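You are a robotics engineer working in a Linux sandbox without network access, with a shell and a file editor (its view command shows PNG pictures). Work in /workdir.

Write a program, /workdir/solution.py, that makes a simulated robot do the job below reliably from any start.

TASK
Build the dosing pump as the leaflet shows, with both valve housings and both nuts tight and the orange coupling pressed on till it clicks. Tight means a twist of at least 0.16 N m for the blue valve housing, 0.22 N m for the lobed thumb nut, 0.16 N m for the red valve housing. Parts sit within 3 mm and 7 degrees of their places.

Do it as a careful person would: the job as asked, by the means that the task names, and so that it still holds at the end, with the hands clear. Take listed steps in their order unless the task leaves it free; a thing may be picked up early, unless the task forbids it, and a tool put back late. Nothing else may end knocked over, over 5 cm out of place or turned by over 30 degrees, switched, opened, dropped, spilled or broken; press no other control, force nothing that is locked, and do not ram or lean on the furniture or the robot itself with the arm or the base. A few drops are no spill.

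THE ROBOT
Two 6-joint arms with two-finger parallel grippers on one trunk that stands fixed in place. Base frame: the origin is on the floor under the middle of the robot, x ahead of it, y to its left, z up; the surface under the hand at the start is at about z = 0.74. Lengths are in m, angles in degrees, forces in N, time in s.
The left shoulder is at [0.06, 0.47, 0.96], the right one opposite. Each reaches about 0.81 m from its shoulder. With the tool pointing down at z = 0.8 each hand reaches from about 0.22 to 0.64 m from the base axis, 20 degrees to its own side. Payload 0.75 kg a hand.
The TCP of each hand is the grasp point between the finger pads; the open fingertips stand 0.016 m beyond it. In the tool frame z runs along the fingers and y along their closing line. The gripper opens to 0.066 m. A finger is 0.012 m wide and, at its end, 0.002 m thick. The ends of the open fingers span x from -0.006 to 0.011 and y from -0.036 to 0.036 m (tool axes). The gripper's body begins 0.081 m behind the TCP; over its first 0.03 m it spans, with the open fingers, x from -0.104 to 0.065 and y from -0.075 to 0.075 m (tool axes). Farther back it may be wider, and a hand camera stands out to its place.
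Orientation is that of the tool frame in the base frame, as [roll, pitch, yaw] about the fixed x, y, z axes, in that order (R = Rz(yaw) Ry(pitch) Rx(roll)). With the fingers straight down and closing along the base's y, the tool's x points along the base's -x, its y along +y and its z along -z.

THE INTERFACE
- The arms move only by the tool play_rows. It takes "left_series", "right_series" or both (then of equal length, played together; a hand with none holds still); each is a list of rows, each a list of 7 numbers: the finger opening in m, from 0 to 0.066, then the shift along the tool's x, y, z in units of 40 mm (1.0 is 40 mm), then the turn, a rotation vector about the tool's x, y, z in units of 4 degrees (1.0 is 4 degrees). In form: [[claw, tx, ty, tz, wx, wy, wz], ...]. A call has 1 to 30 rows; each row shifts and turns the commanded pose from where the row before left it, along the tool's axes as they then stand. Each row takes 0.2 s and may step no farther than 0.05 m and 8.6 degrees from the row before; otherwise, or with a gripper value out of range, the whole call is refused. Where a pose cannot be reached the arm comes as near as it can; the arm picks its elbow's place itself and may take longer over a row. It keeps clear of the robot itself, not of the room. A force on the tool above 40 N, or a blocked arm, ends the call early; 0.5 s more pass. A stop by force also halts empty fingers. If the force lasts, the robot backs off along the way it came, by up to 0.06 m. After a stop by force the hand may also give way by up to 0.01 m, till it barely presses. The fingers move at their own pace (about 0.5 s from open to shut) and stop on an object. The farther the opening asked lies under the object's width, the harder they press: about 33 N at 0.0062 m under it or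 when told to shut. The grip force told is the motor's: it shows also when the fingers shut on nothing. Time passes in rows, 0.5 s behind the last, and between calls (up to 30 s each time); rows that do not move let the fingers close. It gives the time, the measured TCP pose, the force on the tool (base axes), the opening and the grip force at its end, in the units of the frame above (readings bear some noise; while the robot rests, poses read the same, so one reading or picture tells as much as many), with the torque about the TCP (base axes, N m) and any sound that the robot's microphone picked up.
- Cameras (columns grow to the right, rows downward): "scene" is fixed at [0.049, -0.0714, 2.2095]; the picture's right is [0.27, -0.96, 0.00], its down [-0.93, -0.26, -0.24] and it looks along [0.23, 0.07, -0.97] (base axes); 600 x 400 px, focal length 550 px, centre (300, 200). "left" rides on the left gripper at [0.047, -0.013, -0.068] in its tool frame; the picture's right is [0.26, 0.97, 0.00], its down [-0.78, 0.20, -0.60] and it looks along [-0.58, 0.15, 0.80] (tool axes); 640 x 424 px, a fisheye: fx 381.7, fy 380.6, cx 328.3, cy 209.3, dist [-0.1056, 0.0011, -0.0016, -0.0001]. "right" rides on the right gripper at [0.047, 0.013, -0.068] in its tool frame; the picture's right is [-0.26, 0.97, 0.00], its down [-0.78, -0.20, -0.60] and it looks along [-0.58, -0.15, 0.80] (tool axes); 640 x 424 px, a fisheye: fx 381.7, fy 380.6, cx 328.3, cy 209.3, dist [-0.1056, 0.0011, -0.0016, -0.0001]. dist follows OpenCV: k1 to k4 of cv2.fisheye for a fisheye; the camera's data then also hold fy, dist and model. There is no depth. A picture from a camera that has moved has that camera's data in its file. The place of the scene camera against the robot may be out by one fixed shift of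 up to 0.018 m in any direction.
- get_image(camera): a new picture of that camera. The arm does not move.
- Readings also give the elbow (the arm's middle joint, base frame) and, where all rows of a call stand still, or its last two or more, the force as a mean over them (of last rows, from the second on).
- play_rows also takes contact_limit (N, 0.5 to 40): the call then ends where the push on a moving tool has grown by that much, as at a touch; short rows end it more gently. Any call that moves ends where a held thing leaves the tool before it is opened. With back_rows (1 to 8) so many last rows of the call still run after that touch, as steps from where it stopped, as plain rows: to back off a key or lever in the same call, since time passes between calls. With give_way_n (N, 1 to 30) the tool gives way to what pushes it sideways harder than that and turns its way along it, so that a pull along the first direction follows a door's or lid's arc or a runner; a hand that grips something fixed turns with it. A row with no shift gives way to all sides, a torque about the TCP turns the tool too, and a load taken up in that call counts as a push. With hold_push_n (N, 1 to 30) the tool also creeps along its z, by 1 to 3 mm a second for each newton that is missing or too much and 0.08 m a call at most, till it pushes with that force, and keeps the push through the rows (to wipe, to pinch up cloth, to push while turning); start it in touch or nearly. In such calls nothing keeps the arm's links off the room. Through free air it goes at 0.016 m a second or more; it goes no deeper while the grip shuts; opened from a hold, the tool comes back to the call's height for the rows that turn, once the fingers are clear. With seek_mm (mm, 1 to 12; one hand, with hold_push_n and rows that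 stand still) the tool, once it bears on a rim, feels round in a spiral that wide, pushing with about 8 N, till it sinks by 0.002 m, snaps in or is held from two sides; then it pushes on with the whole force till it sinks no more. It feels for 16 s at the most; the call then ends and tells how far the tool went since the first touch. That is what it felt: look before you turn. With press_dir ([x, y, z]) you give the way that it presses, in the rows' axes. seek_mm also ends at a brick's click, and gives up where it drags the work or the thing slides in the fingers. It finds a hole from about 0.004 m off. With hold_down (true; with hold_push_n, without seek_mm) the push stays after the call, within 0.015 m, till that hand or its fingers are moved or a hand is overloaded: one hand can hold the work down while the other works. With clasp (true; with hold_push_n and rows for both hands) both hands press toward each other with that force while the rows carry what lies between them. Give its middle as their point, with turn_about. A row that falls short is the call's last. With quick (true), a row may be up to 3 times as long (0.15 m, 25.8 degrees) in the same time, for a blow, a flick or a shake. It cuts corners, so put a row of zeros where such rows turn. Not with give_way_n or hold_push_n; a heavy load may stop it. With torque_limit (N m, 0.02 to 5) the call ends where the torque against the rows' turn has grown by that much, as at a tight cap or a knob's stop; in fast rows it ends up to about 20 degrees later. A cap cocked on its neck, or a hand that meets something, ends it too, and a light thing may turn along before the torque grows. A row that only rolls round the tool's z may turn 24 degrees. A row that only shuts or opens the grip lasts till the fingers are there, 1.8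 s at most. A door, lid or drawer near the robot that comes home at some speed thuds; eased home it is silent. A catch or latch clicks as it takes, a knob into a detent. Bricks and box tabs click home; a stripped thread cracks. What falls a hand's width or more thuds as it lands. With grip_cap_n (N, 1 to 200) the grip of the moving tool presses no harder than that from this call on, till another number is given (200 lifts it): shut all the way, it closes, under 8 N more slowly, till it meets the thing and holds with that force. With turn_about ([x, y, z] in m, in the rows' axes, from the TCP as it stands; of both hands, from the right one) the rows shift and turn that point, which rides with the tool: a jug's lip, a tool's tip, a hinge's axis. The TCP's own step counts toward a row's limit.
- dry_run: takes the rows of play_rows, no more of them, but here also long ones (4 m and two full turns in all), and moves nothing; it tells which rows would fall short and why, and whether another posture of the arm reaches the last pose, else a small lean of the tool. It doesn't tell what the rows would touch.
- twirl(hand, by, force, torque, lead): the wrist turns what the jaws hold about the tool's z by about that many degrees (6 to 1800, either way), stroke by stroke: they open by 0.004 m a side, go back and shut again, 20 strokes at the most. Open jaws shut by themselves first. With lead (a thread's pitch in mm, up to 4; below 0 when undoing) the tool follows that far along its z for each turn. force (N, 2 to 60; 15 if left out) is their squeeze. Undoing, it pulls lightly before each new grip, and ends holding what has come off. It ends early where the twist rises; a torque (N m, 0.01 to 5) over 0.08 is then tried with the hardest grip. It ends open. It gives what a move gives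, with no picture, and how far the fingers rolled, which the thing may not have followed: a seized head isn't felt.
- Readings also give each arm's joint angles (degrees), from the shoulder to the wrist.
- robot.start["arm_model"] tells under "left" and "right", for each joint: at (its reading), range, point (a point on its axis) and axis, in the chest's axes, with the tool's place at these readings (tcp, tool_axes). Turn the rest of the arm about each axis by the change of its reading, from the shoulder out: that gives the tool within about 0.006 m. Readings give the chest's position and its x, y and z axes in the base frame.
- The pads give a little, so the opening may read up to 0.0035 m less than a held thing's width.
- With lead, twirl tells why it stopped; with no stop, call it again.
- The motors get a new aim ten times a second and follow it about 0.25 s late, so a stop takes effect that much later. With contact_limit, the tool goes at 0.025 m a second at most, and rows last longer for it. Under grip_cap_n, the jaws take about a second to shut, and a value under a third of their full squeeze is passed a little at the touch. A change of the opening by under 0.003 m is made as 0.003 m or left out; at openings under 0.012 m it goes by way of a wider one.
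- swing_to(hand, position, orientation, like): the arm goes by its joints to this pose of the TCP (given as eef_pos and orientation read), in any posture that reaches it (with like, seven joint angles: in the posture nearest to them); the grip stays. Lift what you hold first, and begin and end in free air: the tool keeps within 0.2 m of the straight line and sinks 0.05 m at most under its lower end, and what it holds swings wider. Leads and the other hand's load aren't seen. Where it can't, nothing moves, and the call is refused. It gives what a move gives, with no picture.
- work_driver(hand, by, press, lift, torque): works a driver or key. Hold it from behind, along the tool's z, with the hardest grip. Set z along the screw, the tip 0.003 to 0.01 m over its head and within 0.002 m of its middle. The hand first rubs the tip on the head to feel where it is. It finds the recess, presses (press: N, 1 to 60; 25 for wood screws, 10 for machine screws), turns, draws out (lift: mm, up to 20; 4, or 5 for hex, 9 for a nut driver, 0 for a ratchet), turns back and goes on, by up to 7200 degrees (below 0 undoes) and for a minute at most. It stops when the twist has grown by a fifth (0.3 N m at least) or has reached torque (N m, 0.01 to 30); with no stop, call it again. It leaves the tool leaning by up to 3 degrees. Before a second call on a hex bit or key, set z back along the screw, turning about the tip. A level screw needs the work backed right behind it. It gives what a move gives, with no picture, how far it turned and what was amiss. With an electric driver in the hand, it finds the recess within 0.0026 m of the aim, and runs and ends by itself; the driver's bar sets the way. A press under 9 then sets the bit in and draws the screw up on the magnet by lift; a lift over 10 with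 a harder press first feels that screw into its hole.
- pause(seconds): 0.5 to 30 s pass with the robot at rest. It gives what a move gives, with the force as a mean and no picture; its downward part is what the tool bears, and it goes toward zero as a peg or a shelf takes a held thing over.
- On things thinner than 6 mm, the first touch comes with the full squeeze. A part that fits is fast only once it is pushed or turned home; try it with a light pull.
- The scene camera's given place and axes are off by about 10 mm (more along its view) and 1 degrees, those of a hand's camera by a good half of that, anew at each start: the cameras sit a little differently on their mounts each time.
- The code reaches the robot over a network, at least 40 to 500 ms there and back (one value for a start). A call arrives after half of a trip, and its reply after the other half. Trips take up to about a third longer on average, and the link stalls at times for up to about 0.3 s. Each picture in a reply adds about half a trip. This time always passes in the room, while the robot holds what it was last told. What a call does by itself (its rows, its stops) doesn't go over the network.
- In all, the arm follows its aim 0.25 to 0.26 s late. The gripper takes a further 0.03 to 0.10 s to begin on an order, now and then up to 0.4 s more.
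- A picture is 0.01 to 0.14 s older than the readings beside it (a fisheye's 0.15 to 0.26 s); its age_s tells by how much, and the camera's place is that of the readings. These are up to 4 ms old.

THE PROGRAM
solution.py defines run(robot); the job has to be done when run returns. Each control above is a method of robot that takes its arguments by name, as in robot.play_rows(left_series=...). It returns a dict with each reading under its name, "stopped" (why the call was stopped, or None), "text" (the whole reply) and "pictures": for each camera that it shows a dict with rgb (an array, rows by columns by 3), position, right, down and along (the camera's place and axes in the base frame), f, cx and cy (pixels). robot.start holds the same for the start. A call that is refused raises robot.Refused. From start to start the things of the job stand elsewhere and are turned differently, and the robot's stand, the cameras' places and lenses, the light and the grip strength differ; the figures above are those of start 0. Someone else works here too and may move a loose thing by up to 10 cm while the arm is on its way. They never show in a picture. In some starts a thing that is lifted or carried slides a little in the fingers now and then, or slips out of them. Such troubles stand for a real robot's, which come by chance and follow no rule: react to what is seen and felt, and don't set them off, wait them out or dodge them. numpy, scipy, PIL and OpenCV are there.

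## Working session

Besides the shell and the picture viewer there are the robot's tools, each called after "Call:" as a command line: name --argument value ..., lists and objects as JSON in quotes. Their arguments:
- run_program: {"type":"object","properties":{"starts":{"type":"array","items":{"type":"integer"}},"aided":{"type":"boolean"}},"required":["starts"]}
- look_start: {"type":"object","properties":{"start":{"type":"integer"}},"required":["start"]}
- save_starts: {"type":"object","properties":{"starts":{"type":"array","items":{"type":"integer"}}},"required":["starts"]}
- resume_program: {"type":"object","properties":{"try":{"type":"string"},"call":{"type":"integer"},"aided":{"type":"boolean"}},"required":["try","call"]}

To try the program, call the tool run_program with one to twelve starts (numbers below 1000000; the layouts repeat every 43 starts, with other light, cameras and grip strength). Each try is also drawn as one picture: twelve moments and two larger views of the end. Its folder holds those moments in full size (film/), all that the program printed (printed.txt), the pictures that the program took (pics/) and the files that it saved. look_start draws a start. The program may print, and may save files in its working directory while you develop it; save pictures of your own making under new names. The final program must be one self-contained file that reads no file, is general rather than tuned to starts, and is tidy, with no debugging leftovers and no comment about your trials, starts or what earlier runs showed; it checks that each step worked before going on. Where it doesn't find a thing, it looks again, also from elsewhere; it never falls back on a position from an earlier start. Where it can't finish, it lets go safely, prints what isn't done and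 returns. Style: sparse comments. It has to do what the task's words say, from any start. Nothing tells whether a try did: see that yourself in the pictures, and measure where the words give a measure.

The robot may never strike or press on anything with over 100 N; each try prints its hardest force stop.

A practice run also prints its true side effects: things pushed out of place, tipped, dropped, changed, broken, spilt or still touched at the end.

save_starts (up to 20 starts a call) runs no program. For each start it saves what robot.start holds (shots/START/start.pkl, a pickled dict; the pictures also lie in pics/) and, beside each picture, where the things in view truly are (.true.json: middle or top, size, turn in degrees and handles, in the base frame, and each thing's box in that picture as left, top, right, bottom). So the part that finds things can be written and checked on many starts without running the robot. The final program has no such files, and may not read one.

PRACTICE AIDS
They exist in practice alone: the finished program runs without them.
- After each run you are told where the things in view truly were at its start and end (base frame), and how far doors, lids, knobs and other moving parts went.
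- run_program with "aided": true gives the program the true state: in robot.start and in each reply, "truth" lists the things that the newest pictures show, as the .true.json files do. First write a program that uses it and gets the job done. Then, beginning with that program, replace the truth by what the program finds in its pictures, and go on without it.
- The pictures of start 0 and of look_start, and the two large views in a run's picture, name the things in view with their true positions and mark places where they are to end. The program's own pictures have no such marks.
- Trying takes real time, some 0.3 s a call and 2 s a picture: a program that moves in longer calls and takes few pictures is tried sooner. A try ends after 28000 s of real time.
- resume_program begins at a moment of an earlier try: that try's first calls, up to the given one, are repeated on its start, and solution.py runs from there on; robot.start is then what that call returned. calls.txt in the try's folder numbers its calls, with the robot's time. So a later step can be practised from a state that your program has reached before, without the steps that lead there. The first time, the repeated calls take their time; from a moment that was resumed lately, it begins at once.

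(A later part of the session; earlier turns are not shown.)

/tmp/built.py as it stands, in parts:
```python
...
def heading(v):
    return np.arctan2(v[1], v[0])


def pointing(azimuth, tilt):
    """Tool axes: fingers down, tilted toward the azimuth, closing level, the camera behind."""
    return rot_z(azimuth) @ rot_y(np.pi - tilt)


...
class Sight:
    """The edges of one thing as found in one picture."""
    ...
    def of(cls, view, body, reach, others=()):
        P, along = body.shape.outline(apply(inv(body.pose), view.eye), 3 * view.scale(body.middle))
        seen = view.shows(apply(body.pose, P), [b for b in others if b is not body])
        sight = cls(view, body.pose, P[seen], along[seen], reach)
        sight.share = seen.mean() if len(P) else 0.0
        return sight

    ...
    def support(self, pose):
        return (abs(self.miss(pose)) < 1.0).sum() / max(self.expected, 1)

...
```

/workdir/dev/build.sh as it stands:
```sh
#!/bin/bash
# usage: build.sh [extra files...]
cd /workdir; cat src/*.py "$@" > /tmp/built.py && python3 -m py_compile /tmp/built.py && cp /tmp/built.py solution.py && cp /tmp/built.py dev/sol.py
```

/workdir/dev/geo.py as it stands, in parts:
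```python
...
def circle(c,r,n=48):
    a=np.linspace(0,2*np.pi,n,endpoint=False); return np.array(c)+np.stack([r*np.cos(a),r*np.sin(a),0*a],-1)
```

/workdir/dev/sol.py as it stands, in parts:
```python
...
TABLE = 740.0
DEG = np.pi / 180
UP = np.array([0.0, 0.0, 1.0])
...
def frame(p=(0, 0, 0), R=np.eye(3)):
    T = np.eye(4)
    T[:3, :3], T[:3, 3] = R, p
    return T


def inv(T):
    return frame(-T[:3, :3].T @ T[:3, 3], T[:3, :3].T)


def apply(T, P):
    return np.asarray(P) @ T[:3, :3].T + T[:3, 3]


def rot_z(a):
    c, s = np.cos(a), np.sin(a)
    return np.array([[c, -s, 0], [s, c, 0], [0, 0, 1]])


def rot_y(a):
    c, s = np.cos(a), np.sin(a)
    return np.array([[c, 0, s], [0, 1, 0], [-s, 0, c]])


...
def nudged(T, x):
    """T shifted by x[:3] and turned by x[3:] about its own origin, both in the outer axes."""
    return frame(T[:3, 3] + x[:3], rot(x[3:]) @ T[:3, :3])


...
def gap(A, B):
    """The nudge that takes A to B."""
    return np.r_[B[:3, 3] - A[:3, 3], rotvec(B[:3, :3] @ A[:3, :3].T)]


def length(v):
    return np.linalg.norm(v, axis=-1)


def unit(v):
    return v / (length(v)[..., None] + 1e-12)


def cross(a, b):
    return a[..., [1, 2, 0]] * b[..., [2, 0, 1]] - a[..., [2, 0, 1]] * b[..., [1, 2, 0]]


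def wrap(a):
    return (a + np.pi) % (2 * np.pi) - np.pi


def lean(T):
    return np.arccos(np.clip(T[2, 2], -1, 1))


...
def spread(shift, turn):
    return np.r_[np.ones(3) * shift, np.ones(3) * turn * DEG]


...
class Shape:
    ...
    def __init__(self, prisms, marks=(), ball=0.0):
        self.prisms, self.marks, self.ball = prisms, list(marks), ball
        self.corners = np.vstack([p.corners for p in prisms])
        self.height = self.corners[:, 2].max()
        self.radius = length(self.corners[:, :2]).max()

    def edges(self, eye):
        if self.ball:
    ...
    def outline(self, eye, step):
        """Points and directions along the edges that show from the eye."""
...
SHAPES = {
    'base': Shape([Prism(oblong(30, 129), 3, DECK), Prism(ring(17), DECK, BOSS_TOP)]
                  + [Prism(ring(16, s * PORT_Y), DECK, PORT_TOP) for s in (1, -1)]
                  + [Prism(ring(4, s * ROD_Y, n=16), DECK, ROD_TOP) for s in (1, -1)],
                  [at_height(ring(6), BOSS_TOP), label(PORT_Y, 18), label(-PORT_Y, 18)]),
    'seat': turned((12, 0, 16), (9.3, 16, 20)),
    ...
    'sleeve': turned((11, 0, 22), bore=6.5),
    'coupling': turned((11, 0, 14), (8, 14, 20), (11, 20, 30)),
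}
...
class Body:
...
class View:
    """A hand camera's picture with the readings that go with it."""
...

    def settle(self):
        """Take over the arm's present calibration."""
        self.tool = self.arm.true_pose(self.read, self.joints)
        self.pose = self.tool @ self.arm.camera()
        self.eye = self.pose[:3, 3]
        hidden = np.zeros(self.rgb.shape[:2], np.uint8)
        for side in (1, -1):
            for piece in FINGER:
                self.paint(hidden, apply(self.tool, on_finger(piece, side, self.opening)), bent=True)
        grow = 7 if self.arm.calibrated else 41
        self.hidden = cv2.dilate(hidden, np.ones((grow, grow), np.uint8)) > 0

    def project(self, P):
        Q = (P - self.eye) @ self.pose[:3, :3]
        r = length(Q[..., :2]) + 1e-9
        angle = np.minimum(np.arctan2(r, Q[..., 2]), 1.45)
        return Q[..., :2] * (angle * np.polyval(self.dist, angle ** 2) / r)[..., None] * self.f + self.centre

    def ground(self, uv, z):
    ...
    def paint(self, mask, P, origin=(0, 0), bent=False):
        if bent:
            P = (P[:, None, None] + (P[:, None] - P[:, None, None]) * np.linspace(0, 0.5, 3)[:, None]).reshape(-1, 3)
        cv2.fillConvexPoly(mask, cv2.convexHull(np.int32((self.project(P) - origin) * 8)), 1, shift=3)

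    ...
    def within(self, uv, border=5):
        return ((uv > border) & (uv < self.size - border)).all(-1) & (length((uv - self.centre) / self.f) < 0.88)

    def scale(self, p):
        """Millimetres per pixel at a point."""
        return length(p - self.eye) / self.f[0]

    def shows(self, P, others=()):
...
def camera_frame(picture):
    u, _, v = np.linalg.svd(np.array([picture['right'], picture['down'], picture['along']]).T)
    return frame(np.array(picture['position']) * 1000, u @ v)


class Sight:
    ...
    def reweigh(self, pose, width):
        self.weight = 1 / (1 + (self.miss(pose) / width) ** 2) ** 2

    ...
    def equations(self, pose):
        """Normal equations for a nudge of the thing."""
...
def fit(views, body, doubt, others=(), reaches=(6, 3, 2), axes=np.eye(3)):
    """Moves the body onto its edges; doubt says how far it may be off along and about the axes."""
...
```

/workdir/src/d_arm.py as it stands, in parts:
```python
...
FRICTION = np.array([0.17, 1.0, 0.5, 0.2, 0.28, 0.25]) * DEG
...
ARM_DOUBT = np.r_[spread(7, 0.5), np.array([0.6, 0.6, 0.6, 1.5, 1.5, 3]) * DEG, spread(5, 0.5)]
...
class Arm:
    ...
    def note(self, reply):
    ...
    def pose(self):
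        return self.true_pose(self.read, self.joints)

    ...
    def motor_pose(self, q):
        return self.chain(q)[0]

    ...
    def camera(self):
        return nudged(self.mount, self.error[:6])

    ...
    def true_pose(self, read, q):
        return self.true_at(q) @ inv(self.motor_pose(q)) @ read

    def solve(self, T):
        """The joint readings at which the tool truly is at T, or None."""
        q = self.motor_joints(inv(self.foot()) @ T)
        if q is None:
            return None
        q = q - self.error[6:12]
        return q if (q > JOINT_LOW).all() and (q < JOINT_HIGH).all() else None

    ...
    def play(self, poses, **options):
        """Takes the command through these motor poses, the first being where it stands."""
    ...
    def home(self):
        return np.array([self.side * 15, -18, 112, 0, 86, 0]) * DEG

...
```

View /tmp/a.png

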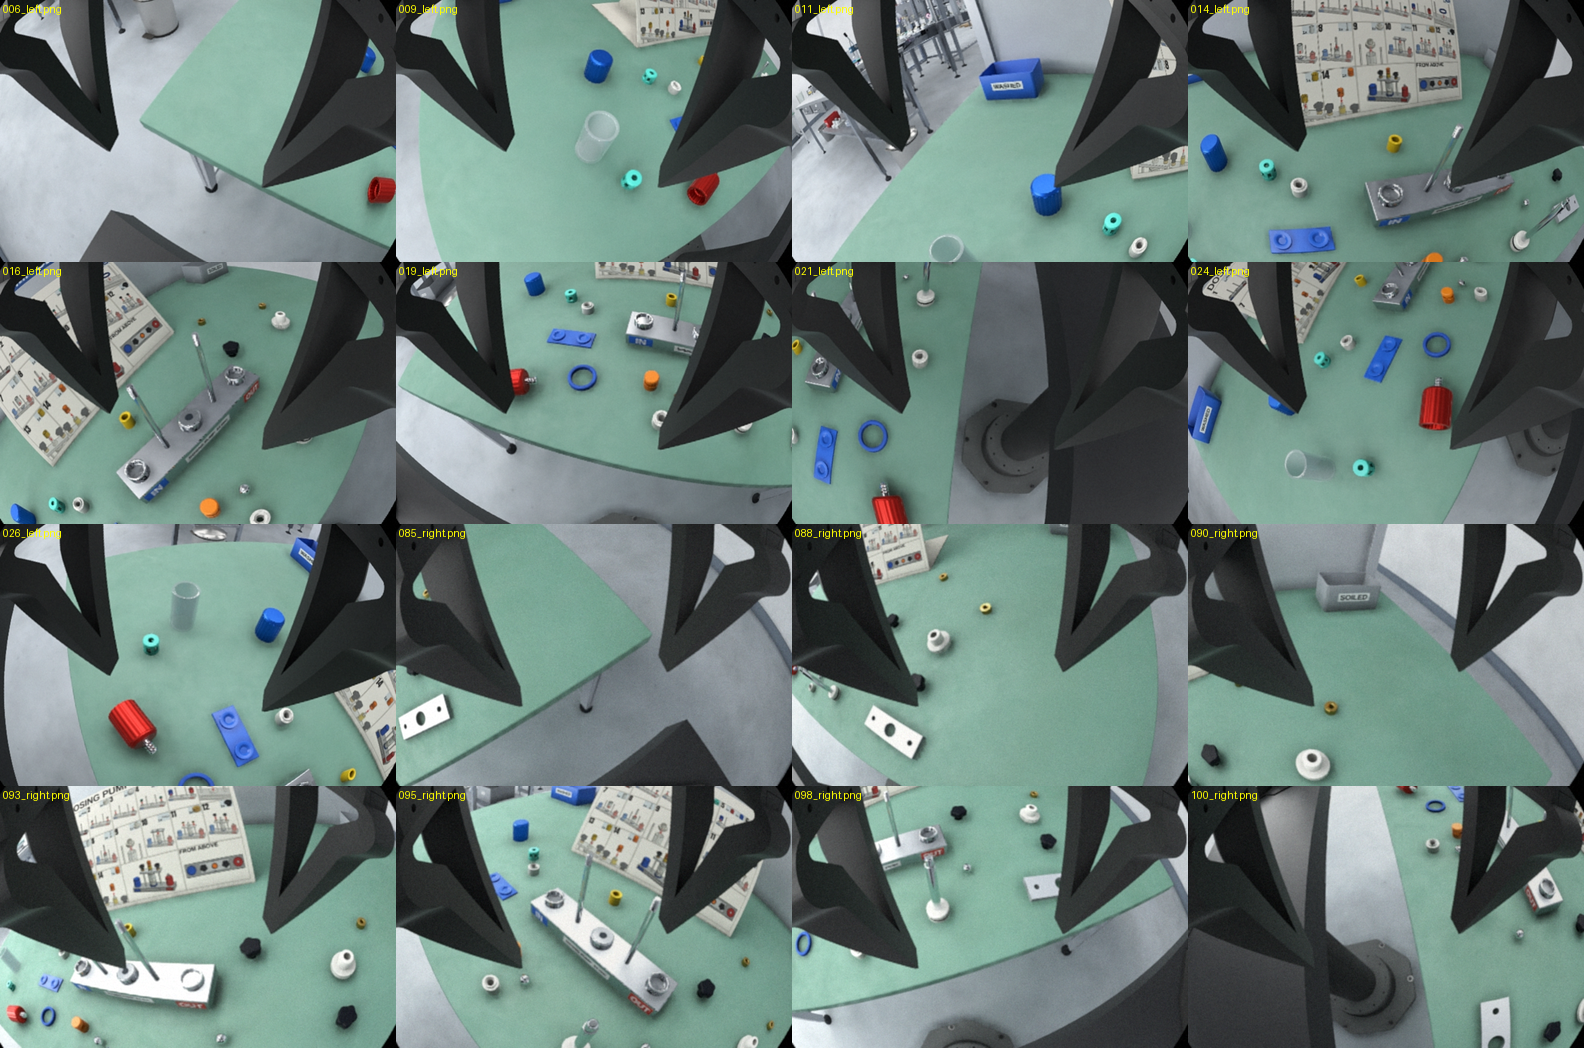

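```bash
cd /workdir && cat > src/e_find.py <<'E'
# ---------------------------------------------------------------- finding things

# kind: how many there are, their colour
STOCK = {'cage': (2, 'teal'), 'coupling': (1, 'orange'), 'sleeve': (1, 'yellow'), 'spacer': (2, 'yellow'),
         'nut': (2, 'dark'), 'seal': (1, 'blue'), 'blue': (1, 'blue'), 'red': (1, 'red'), 'base': (1, 'pale'),
         'yoke': (1, 'pale'), 'gland': (1, 'pale'), 'piston': (1, 'pale'), 'barrel': (1, 'pale'),
         'seat': (2, 'pale'), 'ball': (2, 'pale')}
LANDMARKS = ('cage', 'coupling', 'sleeve', 'spacer', 'nut', 'seal', 'gland', 'seat')
FLAT = np.array([15, 15, 0.01, 1e-4, 1e-4, 0.3])


def standing(p, yaw=0.0):
    return frame((p[0], p[1], TABLE), rot_z(yaw))


def lying(kind, p, yaw):
    shape, axes = SHAPES[kind], rot_z(yaw) @ rot_y(np.pi / 2)
    return frame(np.array([p[0], p[1], TABLE + shape.radius]) - axes[:, 2] * shape.prisms[0].z1 / 2, axes)


class Patch:
    """How well a thing's silhouette agrees with the colours of one picture."""

    def __init__(self, view, body):
        self.share, self.score, self.weight, self.clear = 0.0, 0.0, 0.0, 0.0
        uv = view.project(apply(body.pose, body.shape.corners))
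        if not view.within(view.project(body.middle), -30):
            return
        band = int(np.clip(4 / view.scale(body.middle), 3, 12))
        origin = np.int32(uv.min(0)) - band - 2
        size = np.int32(uv.max(0)) + band + 3 - origin
        shape = np.zeros(size[::-1], np.uint8)
        prisms = body.shape.prisms[:1] if body.kind in ('red', 'base') else body.shape.prisms
        for prism in prisms:
            view.paint(shape, apply(body.pose, prism.corners), origin, bent=len(prism.poly) == 4)
        if body.kind == 'seal':
            holes = [np.zeros_like(shape) for _ in range(2)]
            for hole, z in zip(holes, (1, body.shape.height - 1)):
                view.paint(hole, apply(body.pose, body.shape.marks[0] * [1, 1, 0] + z * UP), origin)
            shape &= 1 - (holes[0] & holes[1])
        around = cv2.dilate(shape, cv2.getStructuringElement(cv2.MORPH_ELLIPSE, (2 * band + 1,) * 2)) > shape
        open_, own, mat = (crop(m, origin, size) for m in
                           (~view.hidden, view.colour[STOCK[body.kind][1]], view.colour['mat']))
        inside, around = (shape > 0) & open_, around & open_
        if inside.sum() < 15 or around.sum() < 15:
            return
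        self.share, self.clear = inside.sum() / shape.sum(), mat[around].mean()
        self.score = (own[inside].mean() + 1 - mat[inside].mean()) / 2 - own[around].mean() - 0.3 * (1 - self.clear)
        self.weight = self.share ** 2 / view.scale(body.middle) if self.share > 0.4 else 0.0


def crop(mask, origin, size):
    out = np.zeros(size[::-1], bool)
    low, high = np.maximum(origin, 0), np.minimum(origin + size, mask.shape[::-1])
    if (high > low).all():
        out[low[1] - origin[1]:high[1] - origin[1], low[0] - origin[0]:high[0] - origin[0]] = \
            mask[low[1]:high[1], low[0]:high[0]]
    return out


def agreement(views, body):
    """The silhouette's score over the pictures, minding most those in which nothing is in the way."""
    patches = [Patch(view, body) for view in views]
    weight = np.array([p.weight * (0.15 + p.clear) for p in patches])
    return weight @ [p.score for p in patches] / (weight.sum() + 0.05)


def climb(views, body, steps):
    """Slides and turns the thing on the bench to where its silhouette agrees best."""
    views = sorted(views, key=lambda view: -Patch(view, body).weight)[:5]
    moves = [np.eye(6)[0], np.eye(6)[1]]
    if body.kind in ('base', 'yoke', 'red'):
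        moves.append(np.eye(6)[5] / body.shape.radius)
    best = agreement(views, body)
    for step in steps:
        for _ in range(8):
            before = best
            for move in moves:
                for sign in (1, -1):
                    middle = frame(body.middle)
                    trial = Body(body.kind, nudged(middle, sign * step * move) @ inv(middle) @ body.pose)
                    score = agreement(views, trial)
                    if score > best:
                        best, body.pose = score, trial.pose
                        break
            if best == before:
                break
    return best


def guesses(view, kind):
    """Places where a patch of the picture might be a thing of this kind, with their scores."""
    shape = SHAPES[kind]
    mask = cv2.morphologyEx(np.uint8(view.colour[STOCK[kind][1]] & ~view.hidden), cv2.MORPH_CLOSE, np.ones((3, 3)))
    out = []
    for contour in cv2.findContours(mask, cv2.RETR_LIST, cv2.CHAIN_APPROX_NONE)[0]:
        moments = cv2.moments(contour)
        if moments['m00'] < 25 or cv2.contourArea(contour, True) > 0:
            continue
        z = TABLE + {'base': 20, 'red': 21, 'piston': 40}.get(kind, shape.height / 2)
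        p = view.ground(np.array([moments['m10'], moments['m01']]) / moments['m00'], z)
        area = moments['m00'] * view.scale(p) ** 2 / shape.area
        if not (120 < p[0] < 850 and abs(p[1]) < 750 and 0.3 < area < 3):
            continue
        rim = view.ground(contour[:, 0], z)[:, :2]
        if kind in ('base', 'yoke'):
            centre, sides, angle = cv2.minAreaRect(np.float32(rim))
            yaw = wrap(2 * (angle * DEG + (sides[0] > sides[1]) * np.pi / 2)) / 2
            poses = [standing(centre, yaw)]
        elif kind == 'red':
            poses = [standing(p)] + [lying(kind, p, yaw * DEG) for yaw in range(0, 180, 15)]
        elif kind == 'piston':
            foot = view.ground(contour[:, 0], TABLE)
            near = foot[length(foot - view.eye).argmin()]
            poses = [standing(near + shape.radius * unit((near - view.eye) * [1, 1, 0]))]
        else:
            poses = [standing(p)]
        body = max((Body(kind, pose) for pose in poses), key=lambda b: Patch(view, b).score)
        patch = Patch(view, body)
        if patch.score > 0.15 and patch.clear > 0.3:
            out.append((patch, body))
    return out


def apart(a, b):
    """Whether two things on the bench leave each other room."""
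    for one, other in ((a, b), (b, a)):
        prism = one.shape.prisms[0]
        p = apply(inv(one.pose), other.middle)
        if lean(one.pose) < 0.5 and (prism.normal @ p[:2] - prism.offset).max() < 8:
            return False
    return length((a.middle - b.middle)[:2]) > 20


def search(views, kinds, known=()):
    """The things of these kinds that the pictures show, best first."""
    found = []
    for kind in kinds:
        tried = []
        for patch, body in sorted((g for view in views for g in guesses(view, kind)), key=lambda g: -g[0].score):
            if len(tried) > 12 or any(length(body.middle - p) < 6 for p in tried):
                continue
            tried.append(body.middle)
            if all(apart(body, other) for other in known) and agreement(views, body) > 0.1:
                climb(views, body, (8, 3, 1) if kind in ('base', 'yoke', 'piston') else (2, 1))
                tried.append(body.middle)
                found.append((agreement(views, body), body))
    chosen = []
    for score, body in sorted(found, key=lambda f: -f[0]):
        body.score = score
        others = list(known) + chosen
        if (score > 0.3 and sum(b.kind == body.kind for b in others) < STOCK[body.kind][0]
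                and all(apart(body, other) for other in others)):
            chosen.append(body)
    return chosen


# ---------------------------------------------------------------- calibration

def landmarks(views):
    """Things seen in several pictures, each with its edges there; needs no calibration."""
    groups = []
    seen = [(patch.score, view, body) for view in views for kind in LANDMARKS for patch, body in guesses(view, kind)
            if patch.score > 0.55 and patch.share > 0.9]
    taken = []
    for _, view, body in sorted(seen, key=lambda s: -s[0]):
        if any(view is v and not apart(body, b) for v, b in taken):
            continue
        taken.append((view, body))
        sight = fit([view], body, FLAT)[0]
        for first, sights in groups:
            if first.kind == body.kind and length(first.middle - body.middle) < 35:
                sights.append(sight)
                break
        else:
            groups.append((body, [sight]))
    return [group for group in groups if len(group[1]) > 1]


def adjust(arms, groups, widths):
    """Finds the arms' errors and the things' places that agree best with the edges seen."""
    views = list({id(s.view): s.view for _, sights in groups for s in sights}.values())
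    for width in widths:
        size = 18 * len(arms) + 6 * len(groups) + 6 * len(views)
        prior = np.r_[np.tile(ARM_DOUBT, len(arms)), np.tile(FLAT * [9, 9, 1, 1, 1, 1], len(groups)),
                      np.tile(spread(0.25, 0.06), len(views))] ** -2
        H, b = np.diag(prior), np.zeros(size)
        b[:18 * len(arms)] = -np.concatenate([arm.error for arm in arms]) * prior[:18 * len(arms)]
        slopes = [view.arm.camera_slopes(view) for view in views]
        for k, (body, sights) in enumerate(groups):
            for sight in sights:
                sight.reweigh(body.pose, width)
                dH, db = sight.equations(body.pose)
                v, a = views.index(sight.view), arms.index(sight.view.arm)
                lever = -np.eye(6)
                lever[:3, 3:] = cross(np.eye(3), sight.view.eye - body.pose[:3, 3]).T
                J = np.hstack([lever @ slopes[v], np.eye(6), lever])
                at = np.r_[18 * a + np.arange(18), 18 * len(arms) + 6 * k + np.arange(6),
                           size - 6 * len(views) + 6 * v + np.arange(6)]
                trust = 2 / np.sqrt(len(sight.P) / 8 + 1)
                H[np.ix_(at, at)] += trust * J.T @ dH @ J
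                b[at] += trust * J.T @ db
        x = np.linalg.solve(H, b)
        for a, arm in enumerate(arms):
            arm.error = arm.error + x[18 * a:18 * a + 18]
        for k, (body, _) in enumerate(groups):
            body.pose = nudged(body.pose, x[18 * len(arms) + 6 * k:][:6])
        for view in views:
            view.locate()


E
python3 - <<'E'
import re
p='/workdir/src/c_vision.py'; s=open(p).read()
s=s.replace('''    def settle(self):
        """Take over the arm's present calibration."""
        self.tool = self.arm.true_pose(self.read, self.joints)
        self.pose = self.tool @ self.arm.camera()
        self.eye = self.pose[:3, 3]
        hidden = np.zeros(self.rgb.shape[:2], np.uint8)
''','''    def locate(self):
        self.tool = self.arm.true_pose(self.read, self.joints)
        self.pose = self.tool @ self.arm.camera()
        self.eye = self.pose[:3, 3]

    def settle(self):
        """Takes over the arm's present calibration."""
        self.locate()
        hidden = np.zeros(self.rgb.shape[:2], np.uint8)
''')
s=s.replace('''        self.hidden = cv2.dilate(hidden, np.ones((grow, grow), np.uint8)) > 0
''','''        self.hidden = cv2.dilate(hidden, np.ones((grow, grow), np.uint8)) > 0
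        self.hidden |= ~self.within(np.mgrid[:self.size[0], :self.size[1]].T, 2)
''')
open(p,'w').write(s)
p='/workdir/src/d_arm.py'; s=open(p).read()
s=s.replace('''    def solve(self, T):''','''    def camera_slopes(self, view):
        """How the camera of this view moves with each of the errors."""
        error, slopes = self.error, []
        for step in np.eye(18) * 1e-4:
            self.error = error + step
            slopes.append(gap(view.pose, self.true_pose(view.read, view.joints) @ self.camera()) / 1e-4)
        self.error = error
        return np.array(slopes).T

    def solve(self, T):''')
open(p,'w').write(s)
p='/workdir/src/b_shapes.py'; s=open(p).read()
s=s.replace('''        self.radius = length(self.corners[:, :2]).max()
''','''        self.radius = length(self.corners[:, :2]).max()
        self.area = cv2.contourArea(cv2.convexHull(np.float32(self.corners @ rot_y(0.5)[1:].T @ np.eye(2))))
''').replace("self.corners @ rot_y(0.5)[1:].T @ np.eye(2)","self.corners @ rot_y(0.5)[:2].T")
open(p,'w').write(s)
E
cat > dev/fake.py <<'E'
import sys,pickle,time; sys.path.insert(0,'/workdir/dev')
from sol import *
np.set_printoptions(precision=2,suppress=True,linewidth=200)
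class Fake:
    def __init__(s,start): s.start=start
NAMES={'valve seat':'seat','valve ball':'ball','ball cage':'cage','brass spacer':'spacer','barrel seal':'seal','pump barrel':'barrel','pump piston':'piston','rod gland':'gland','pump yoke':'yoke','stroke sleeve':'sleeve','blue valve housing':'blue','red valve housing':'red','lobed thumb nut':'nut'}
def load(path):
    s,rec=pickle.load(open(path,'rb')); r=Fake(s); arms={n:Arm(r,n) for n in ('left','right')}; views=[]; truth={}
    for n,reply,pic,tr in rec:
        a=arms[n]; a.note(reply)
        if a.mount is None: a.mount=inv(a.read)@camera_frame(pic)
        views.append(View(a,pic))
        for t in tr or []: truth[tuple(t['centre'])]=(NAMES.get(t['name'],t['name']),np.array(t['centre'])*1000,t)
    return list(arms.values()),views,list(truth.values())
def draw(view,bodies,up=1,box=None,hid=False):
    im=view.rgb.copy()
    if hid: im[view.hidden]=im[view.hidden]//2+np.uint8([60,0,60])
    o=np.zeros(2)
    if box is not None: im=im[box[1]:box[3],box[0]:box[2]]; o=np.array(box[:2])
    im=cv2.resize(im,None,fx=up,fy=up,interpolation=cv2.INTER_CUBIC)
    for b in bodies:
        P,_=b.shape.outline(apply(inv(b.pose),view.eye),3*view.scale(b.middle)); P=apply(b.pose,P); P=P[view.shows(P,[x for x in bodies if x is not b])]
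        for u in (view.project(P)-o+0.5)*up-0.5: cv2.circle(im,tuple(np.int32(np.round(u))),1 if up>1 else 0,(255,0,255),-1)
    return im
def save(ims,cols,path='/tmp/a.png',flip=True,scale=1):
    h=max(i.shape[0] for i in ims); w=max(i.shape[1] for i in ims); W=np.zeros((h*((len(ims)+cols-1)//cols),w*cols,3),np.uint8)
    for k,i in enumerate(ims): W[k//cols*h:k//cols*h+i.shape[0],k%cols*w:k%cols*w+i.shape[1]]=i[::-1,::-1] if flip else i
    cv2.imwrite(path,cv2.resize(W,None,fx=scale,fy=scale,interpolation=cv2.INTER_AREA)[...,::-1])
E
cat > dev/t_find.py <<'E'
from fake import *
for st in map(int,sys.argv[1:]):
    t0=time.time(); arms,views,truth=load(f'/workdir/runs/007_start{st}/survey.pkl'); t1=time.time()
    groups=landmarks(views); t2=time.time()
    adjust(arms,groups,(40,20,10,6,4,2,1.5))
    for a in arms: a.calibrated=True
    for v in views: v.settle()
    t3=time.time()
    found=search(views,list(STOCK)); t4=time.time()
    print(st,'times',np.diff([t0,t1,t2,t3,t4]),'groups',[(b.kind,len(s)) for b,s in groups])
    for a in arms: print('  ',a.name,a.error[:3],a.error[3:12]/DEG,a.error[12:15],a.error[15:]/DEG)
    out=[]
    for b in found:
        d=[(length((t[1]-b.middle)[:2]),t[0]) for t in truth]; e,n=min(d)
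        out.append(f"{b.kind} {b.score:.2f}"+(f" e{e:.1f}" if e<15 and n==b.kind else f" ({n} {e:.0f})" if e<15 else f" @{b.middle[0]:.0f},{b.middle[1]:.0f}"))
    print('  ',len(found),'; '.join(out))
    pickle.dump(([a.error for a in arms],[(b.kind,b.pose) for b in found]),open(f'/tmp/found{st}.pkl','wb'))
E
dev/build.sh && cd dev && python3 t_find.py 0 1 2
```

```text
0 times [0.38 0.39 0.38 3.27] groups [('cage', 6), ('seat', 4), ('cage', 4), ('sleeve', 3), ('spacer', 5), ('spacer', 8), ('seat', 3), ('coupling', 6), ('nut', 4), ('nut', 3), ('seal', 3), ('gland', 2)]
   left [ 8.36 -1.44 -8.04] [-0.37 -0.03 -0.08 -0.03 -0.19  0.12 -0.69 -0.74 -2.91] [ 0.65 -1.3   0.29] [-0.29  0.37 -0.02]
   right [ 2.51  2.85 -4.86] [-0.16  0.03 -0.01  0.18  0.29  0.03 -1.88  0.76  0.11] [-0.65  1.3  -1.28] [-0.12 -0.4   0.13]
   19 blue 0.86 e4.2; cage 0.84 e5.1; red 0.83 e4.1; spacer 0.81 e4.2; spacer 0.79 e3.4; cage 0.78 e1.9; seat 0.77 e3.5; sleeve 0.77 e3.0; barrel 0.77 e4.1; nut 0.75 e3.7; base 0.75 @429,-52; nut 0.74 e4.5; seat 0.73 e3.0; coupling 0.72 @298,-177; gland 0.71 (piston 4); seal 0.59 e3.7; yoke 0.56 e9.1; ball 0.54 e3.6; ball 0.53 e6.1
1 times [0.36 0.33 0.32 2.86] groups [('cage', 2), ('cage', 3), ('sleeve', 2), ('spacer', 4), ('seat', 5), ('spacer', 2), ('coupling', 3), ('cage', 2), ('seal', 3), ('nut', 3), ('nut', 5)]
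   left [ 2.41 -3.06 -1.9 ] [-0.3  -0.6   0.02 -0.36  0.16  0.33  4.29  2.45  0.41] [-0.79 -2.02 -0.13] [-0.41  0.29 -0.25]
   right [ 6.68  2.89 -1.44] [-0.04 -0.44  0.01  0.18  0.19  0.2   0.26  1.21  0.42] [0.79 2.02 2.83] [ 0.05 -0.13  0.12]
   19 blue 0.86 @621,373; red 0.81 @361,293; cage 0.80 e14.0; cage 0.79 e13.2; base 0.75 @524,7; spacer 0.74 e6.7; seat 0.73 e12.3; nut 0.72 e7.1; nut 0.72 @589,-167; sleeve 0.70 e12.0; yoke 0.69 e7.1; coupling 0.69 @421,80; spacer 0.67 e9.1; gland 0.63 (piston 6); seal 0.61 e10.2; seat 0.56 e10.5; ball 0.53 e8.1; barrel 0.50 e12.5; ball 0.49 e6.6
2 times [0.27 0.39 0.35 2.3 ] groups [('cage', 3), ('cage', 5), ('spacer', 5), ('sleeve', 6), ('spacer', 4), ('seat', 3), ('seat', 3), ('coupling', 2), ('nut', 5), ('nut', 3), ('gland', 3), ('seal', 2), ('gland', 4)]
   left [ 0.63 -0.76 -4.24] [-0.41 -0.3   0.01 -0.2   0.2   0.    1.27 -0.26  0.5 ] [ 0.22 -1.57 -0.84] [-0.   -0.12 -0.14]
   right [ -3.72   0.6  -10.93] [ 0.36  0.02  0.01  0.22 -0.36  0.26 -0.45 -0.63  0.66] [-0.22  1.57 -6.71] [ 0.14 -0.43  0.15]
   19 blue 0.85 e0.5; cage 0.82 e1.0; red 0.81 @234,32; cage 0.80 e1.1; spacer 0.78 e1.0; spacer 0.76 e1.6; base 0.73 @381,-50; nut 0.73 @388,-285; nut 0.72 e0.4; coupling 0.72 @281,-305; sleeve 0.72 e0.8; seat 0.70 e0.8; yoke 0.68 e5.4; gland 0.68 (piston 2); seat 0.66 e0.8; barrel 0.64 e0.9; seal 0.57 e1.5; ball 0.52 e0.9; ball 0.44 e1.3
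```

```bash
cd /workdir && cat > dev/t_shape.py <<'E'
from fake import *
def load_log(path,arms=None):
    L=pickle.load(open(path,'rb')); s=pickle.load(open('/workdir/runs/007_start0/survey.pkl','rb'))[0]
    r=Fake(s); arms=arms or {n:Arm(r,n) for n in ('left','right')}; views=[]
    for e in L:
        a=arms[e['h']]; a.note(e['r'])
        if a.mount is None: a.mount=inv(a.read)@camera_frame(e['pic'])
        views.append(View(a,e['pic']))
    return arms,views
if __name__=='__main__':
    arms,views,truth=load('/workdir/runs/007_start0/survey.pkl')
    A={a.name:a for a in arms}
    _,v4=load_log('/workdir/runs/004_start0/log.pkl',A)
    _,v5=load_log('/workdir/runs/005_start0/log.pkl',A)
    print(len(v4),len(v5))
    views=views+v4+v5
    groups=landmarks(views); adjust(arms,groups,(40,20,10,6,4,2,1.5))
    for a in arms: a.calibrated=True
    for v in views: v.settle()
    found=search(views[:18],list(STOCK))
    for b in found:
        if b.kind=='gland': b.kind='piston'; b.shape=SHAPES['piston']
    found.append(Body('gland',standing((466-3,-273-2))))
    for reach in (5,3,2):
        groups=[(b,[s for s in (Sight.of(v,b,reach,found) for v in views if v.within(v.project(b.middle))) if len(s.P)>8]) for b in found if b.kind!='red']
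        adjust(arms,groups,(reach,reach/2))
    for v in views: v.settle()
    for a in arms: print('  ',a.name,a.error[:3],a.error[3:12]/DEG,a.error[12:15],a.error[15:]/DEG)
    for b,s in groups: print(b.kind,b.pose[:2,3],len(s),np.median([x.support(b.pose) for x in s]).round(2))
    pickle.dump(([a.error for a in arms],[(b.kind,b.pose) for b in found]),open('/tmp/cal0.pkl','wb'))
    ims=[]
    for b in found:
        vs=sorted([v for v in views if Patch(v,b).share>0.9],key=lambda v:length(v.eye-b.middle))
        if b.kind in [x for x,_ in ims] or not vs: continue
        v=vs[0]; uv=v.project(apply(b.pose,b.shape.corners)); c=(uv.min(0)+uv.max(0))/2; h=int((uv.max(0)-uv.min(0)).max()/2+6)
        box=[int(max(c[0]-h,0)),int(max(c[1]-h,0)),int(c[0]+h),int(c[1]+h)]
        ims.append((b.kind,draw(v,found,up=190/h,box=box)))
    save([i for _,i in ims],4)
E
cd dev && time python3 t_shape.py
```

```text
22 108
   left [ 8.46 -0.22 -8.45] [-0.17 -0.11 -0.16 -0.08 -0.4  -0.41 -0.66 -0.25 -2.86] [ 0.32  0.69 -0.55] [ 0.01  0.54 -0.05]
   right [ 3.77  2.5  -5.23] [-0.16 -0.05  0.02  0.14  0.08 -0.05 -1.84  0.77  0.02] [-0.32 -0.69 -0.49] [0.03 0.02 0.09]
blue [428.74 314.08] 65 0.7
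cage [595.69 188.83] 78 0.84
spacer [ 584.12 -178.07] 73 0.85
barrel [356.49 392.26] 36 0.76
spacer [ 264.51 -233.54] 41 0.83
cage [ 249.24 -160.02] 38 0.76
seat [465.63 459.32] 44 0.73
sleeve [ 396.34 -304.23] 60 0.81
nut [ 333.07 -255.72] 62 0.4
nut [ 433.66 -414.82] 52 0.6
base [429.78 -53.78] 101 0.61
coupling [ 297.2  -179.08] 56 0.57
piston [570.48 -74.47] 79 0.67
seat [312.83 -36.51] 64 0.7
yoke [ 282.99 -445.78] 27 0.9
seal [598.32  78.5 ] 92 0.7
ball [ 325.37 -112.34] 59 0.46
ball [627.16 312.71] 58 0.67
gland [ 463.62 -277.08] 67 0.58
real	0m26.876s
user	0m25.536s
sys	0m1.886s
```

View /tmp/a.png

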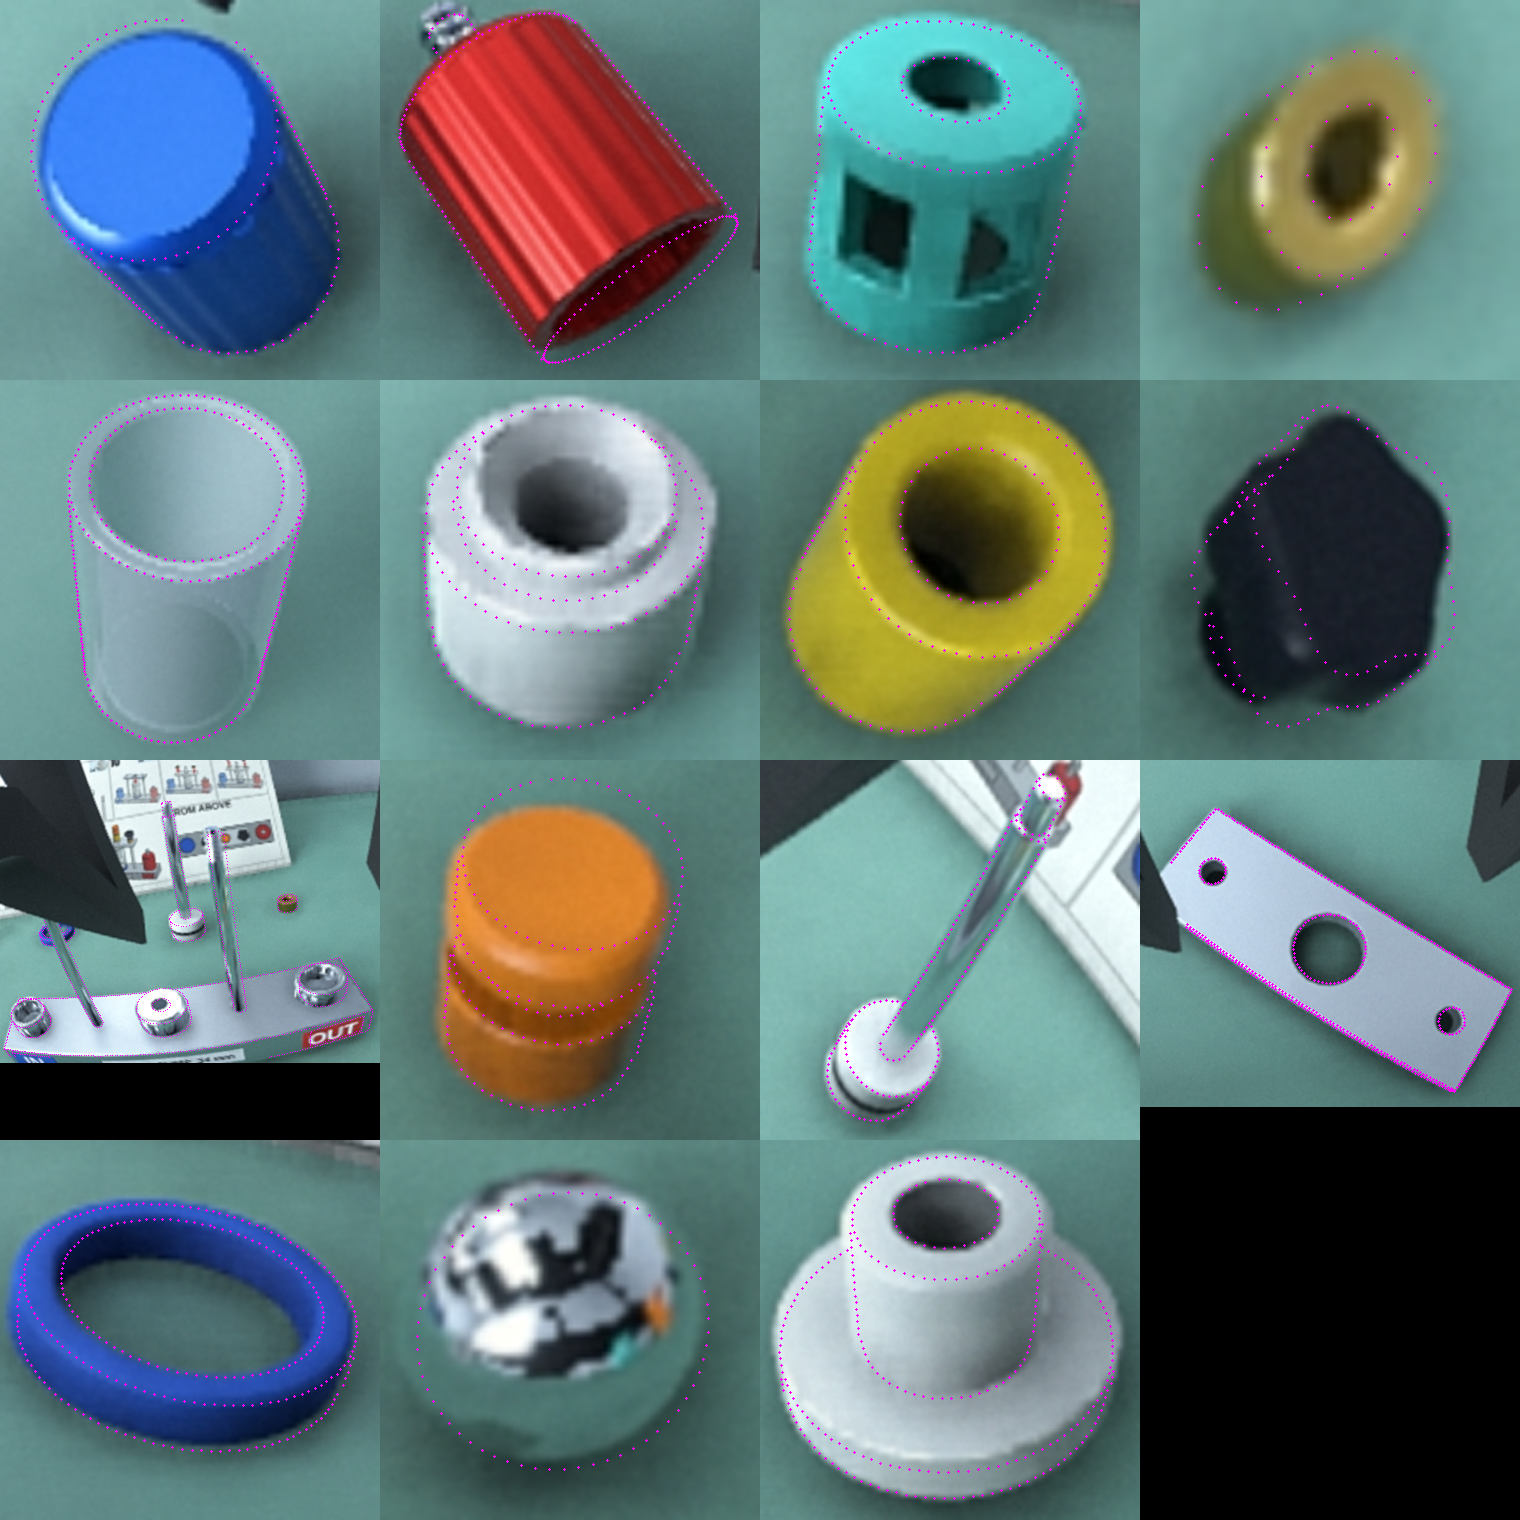

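```bash
cd /workdir/dev && cat > t_prof.py <<'E'
from t_shape import *
def all0():
    arms,views,truth=load('/workdir/runs/007_start0/survey.pkl'); A={a.name:a for a in arms}
    views+=load_log('/workdir/runs/004_start0/log.pkl',A)[1]+load_log('/workdir/runs/005_start0/log.pkl',A)[1]
    err,f=pickle.load(open('/tmp/cal0.pkl','rb'))
    for a,e in zip(arms,err): a.error=e; a.calibrated=True
    for v in views: v.settle()
    return arms,views,[Body(k,p) for k,p in f]
if __name__=='__main__':
    arms,views,found=all0()
    items=[(b,b.kind,b.pose,0,b.shape.height) for k,b in {b.kind:b for b in found}.items() if k not in('base','yoke','red','ball','piston')]
    B=[b for b in found if b.kind=='base'][0]; Pn=[b for b in found if b.kind=='piston'][0]
    items+=[(B,'port',B.pose@frame((0,-105,0)),20,45),(B,'boss',B.pose,20,45),(B,'rod',B.pose@frame((0,-49,0)),120,150),(Pn,'pfoot',Pn.pose,0,28),(Pn,'ptop',Pn.pose,105,135)]
    ims=[]
    for b,name,pose,z0,z1 in items:
        if name=='barrel': continue
        rs=np.arange(0,25,0.25); zs=np.arange(z1+3,max(z0-2,z1-40),-0.25); acc=np.zeros((len(zs),len(rs),2)); n=0
        c=apply(pose,(z0+z1)/2*UP)
        vs=sorted([v for v in views if v.shows(c+np.array([[0,0,0],[20,0,0],[-20,0,0],[0,20,0],[0,-20,0],[0,0,20.]]),[x for x in found if x is not b]).all()],key=lambda v:length(v.eye-c))[:25]
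        for v in vs:
            bb=Body(b.kind,b.pose); fit([v],bb,np.array([1,1,.01,1e-4,1e-4,1e-3]),found,(2,)); T=bb.pose@inv(b.pose)@pose
            gx=cv2.Sobel(v.image,cv2.CV_32F,1,0,ksize=3)/8; gy=cv2.Sobel(v.image,cv2.CV_32F,0,1,ksize=3)/8
            a0=heading(apply(inv(T),v.eye))
            for a in np.arange(0,360,15)*DEG:
                P=np.dstack(np.broadcast_arrays(rs[None]*np.cos(a+a0),rs[None]*np.sin(a+a0),zs[:,None]))
                uv=v.project(apply(T,P)); t=unit(v.project(apply(T,P+0.1*np.array([-np.sin(a+a0),np.cos(a+a0),0])))-uv); uv=np.float32(uv)
                g=cv2.remap(gx,uv[...,0],uv[...,1],1)*t[...,1:]-cv2.remap(gy,uv[...,0],uv[...,1],1)*t[...,:1]
                acc[...,int(np.cos(a)<-0.01)]+=np.sqrt(length(g))
        acc=acc**2; acc/=acc.max((0,1)); im=np.uint8(255*np.dstack([acc[...,0],acc.mean(2),acc[...,1]]))
        im=cv2.resize(im,None,fx=3,fy=3,interpolation=cv2.INTER_CUBIC); 
        for r in range(0,25,5): im[::4,r*12+1]=(0,255,0); cv2.putText(im,str(r),(r*12+2,im.shape[0]-3),0,0.4,(255,255,0))
        for i,z in enumerate(zs):
            if z%5==0: im[i*3+1,::4]=(0,255,0); cv2.putText(im,str(int(z)),(270,i*3),0,0.4,(255,255,0))
        cv2.putText(im,name,(5,14),0,0.6,(255,255,255),2); ims.append(im)
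    save(ims,5,flip=False)
E
time python3 t_prof.py
```

```text
real	0m24.793s
user	0m23.553s
sys	0m1.520s
```

View /tmp/a.png

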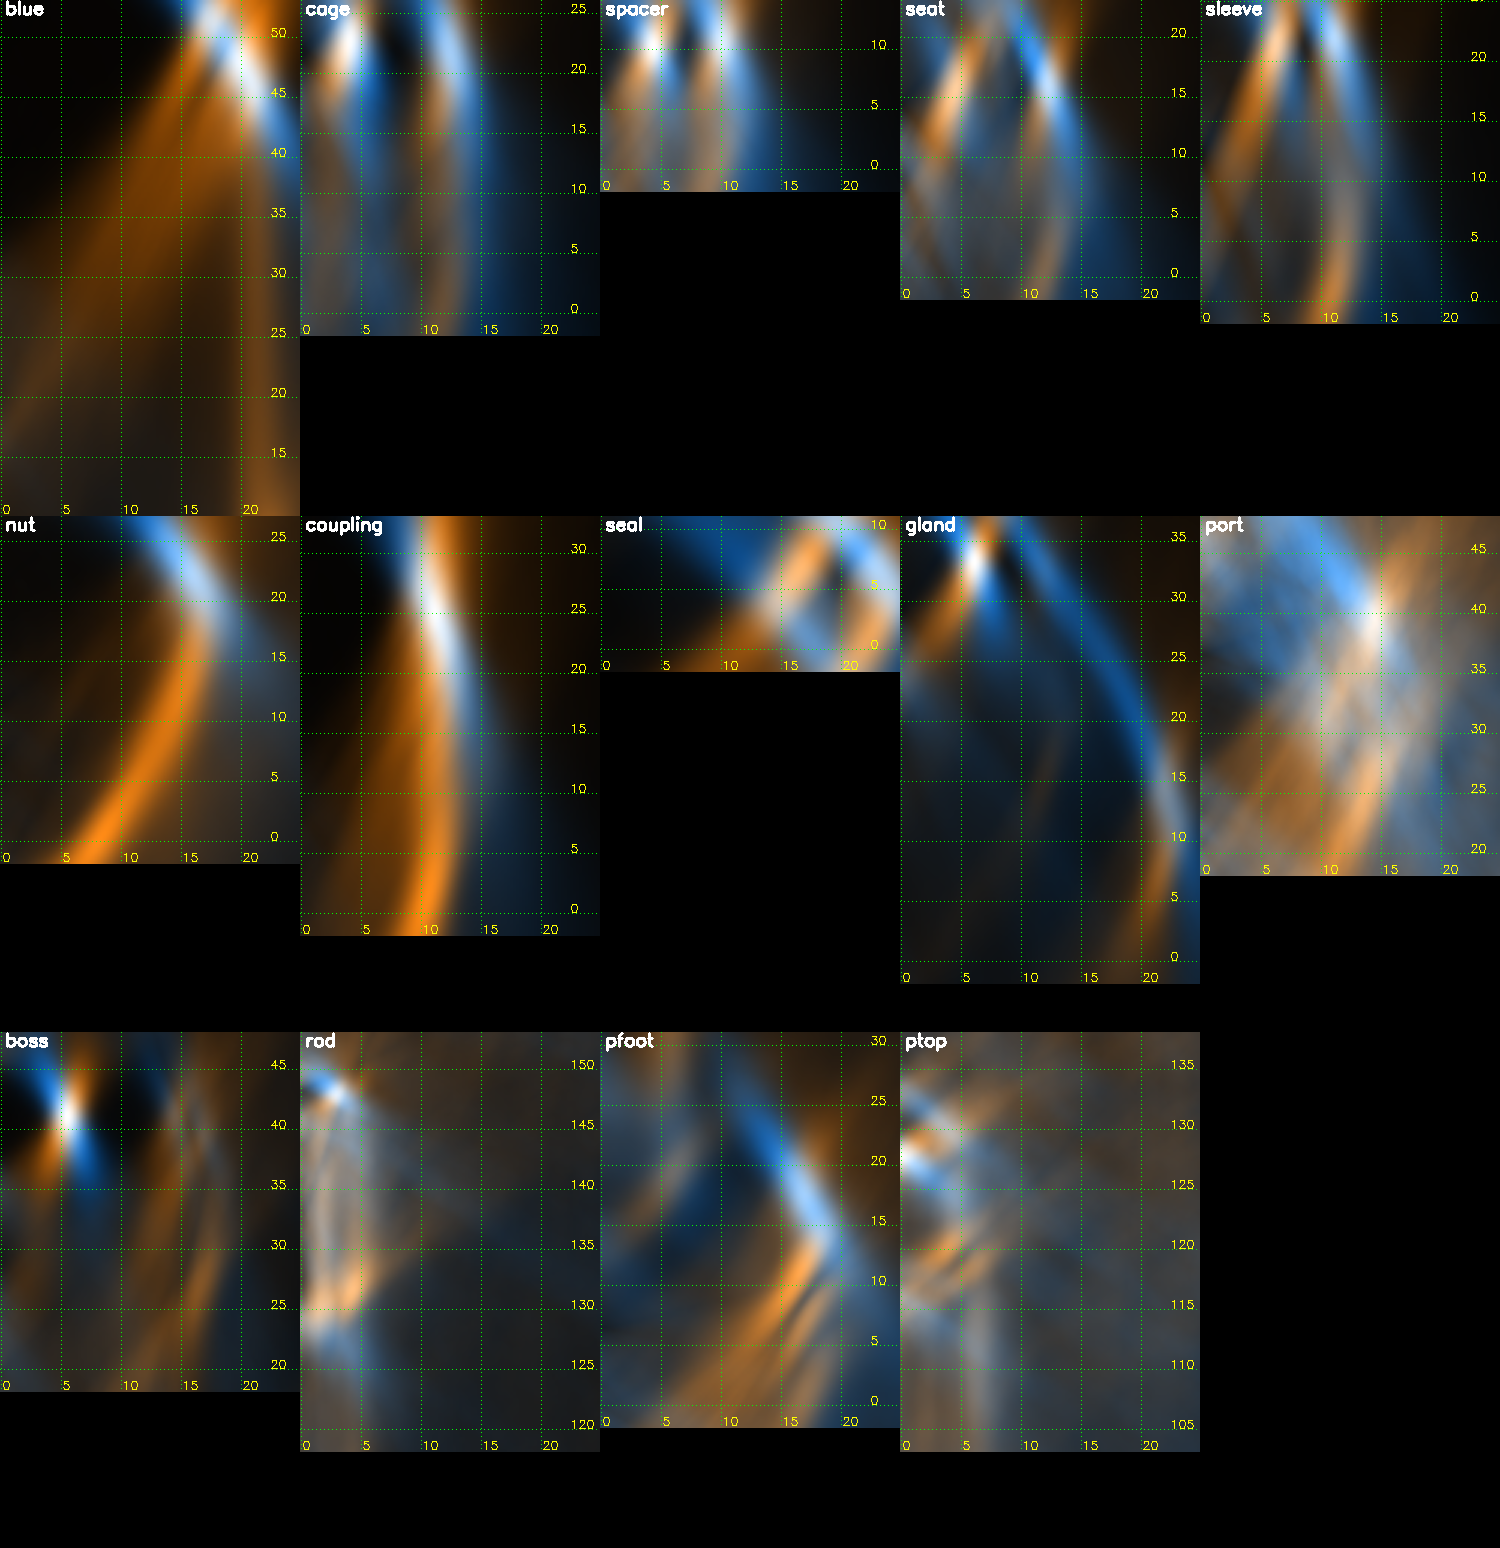

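```bash
cd /workdir && cat > dev/exp2.py <<'E'
import pickle
def run(robot):
    arms=[Arm(robot,n) for n in ('left','right')]
    rng=np.random.default_rng(1); rec=[]
    for a,(p,az,t) in zip(arms,(((330,300,930),-0.6,0.1),((450,-20,950),0.6,0.45))):
        C=a.read; c=a.joints.copy()
        def go(q,n):
            global_=[a.motor_pose(c+(q-c)*(i+1)/n) for i in range(n)]
            a.play([a.motor_pose(c)]+global_); rec.append((a.name,n,a.reply['t'],q.copy(),a.joints.copy(),a.force)); c[:]=q
        go(a.home(),15); q0=a.solve(frame(p,pointing(az,t))); go(q0,20)
        for k in range(8): go(q0,1)
        for k in range(130):
            u=rng.random()
            if u<0.3: q=c.copy()
            else: q=a.joints+FRICTION*rng.uniform(-2,2,6)-0.15*(a.joints-q0)
            go(q,1)
        for k in range(3):
            for s in (1,-1):
                for i in range(14): go(c+s*FRICTION*0.3,1)
        go(a.home(),20)
    pickle.dump(rec,open('rec.pkl','wb'))
E
dev/build.sh dev/exp2.py
```

```text
(no output)
```

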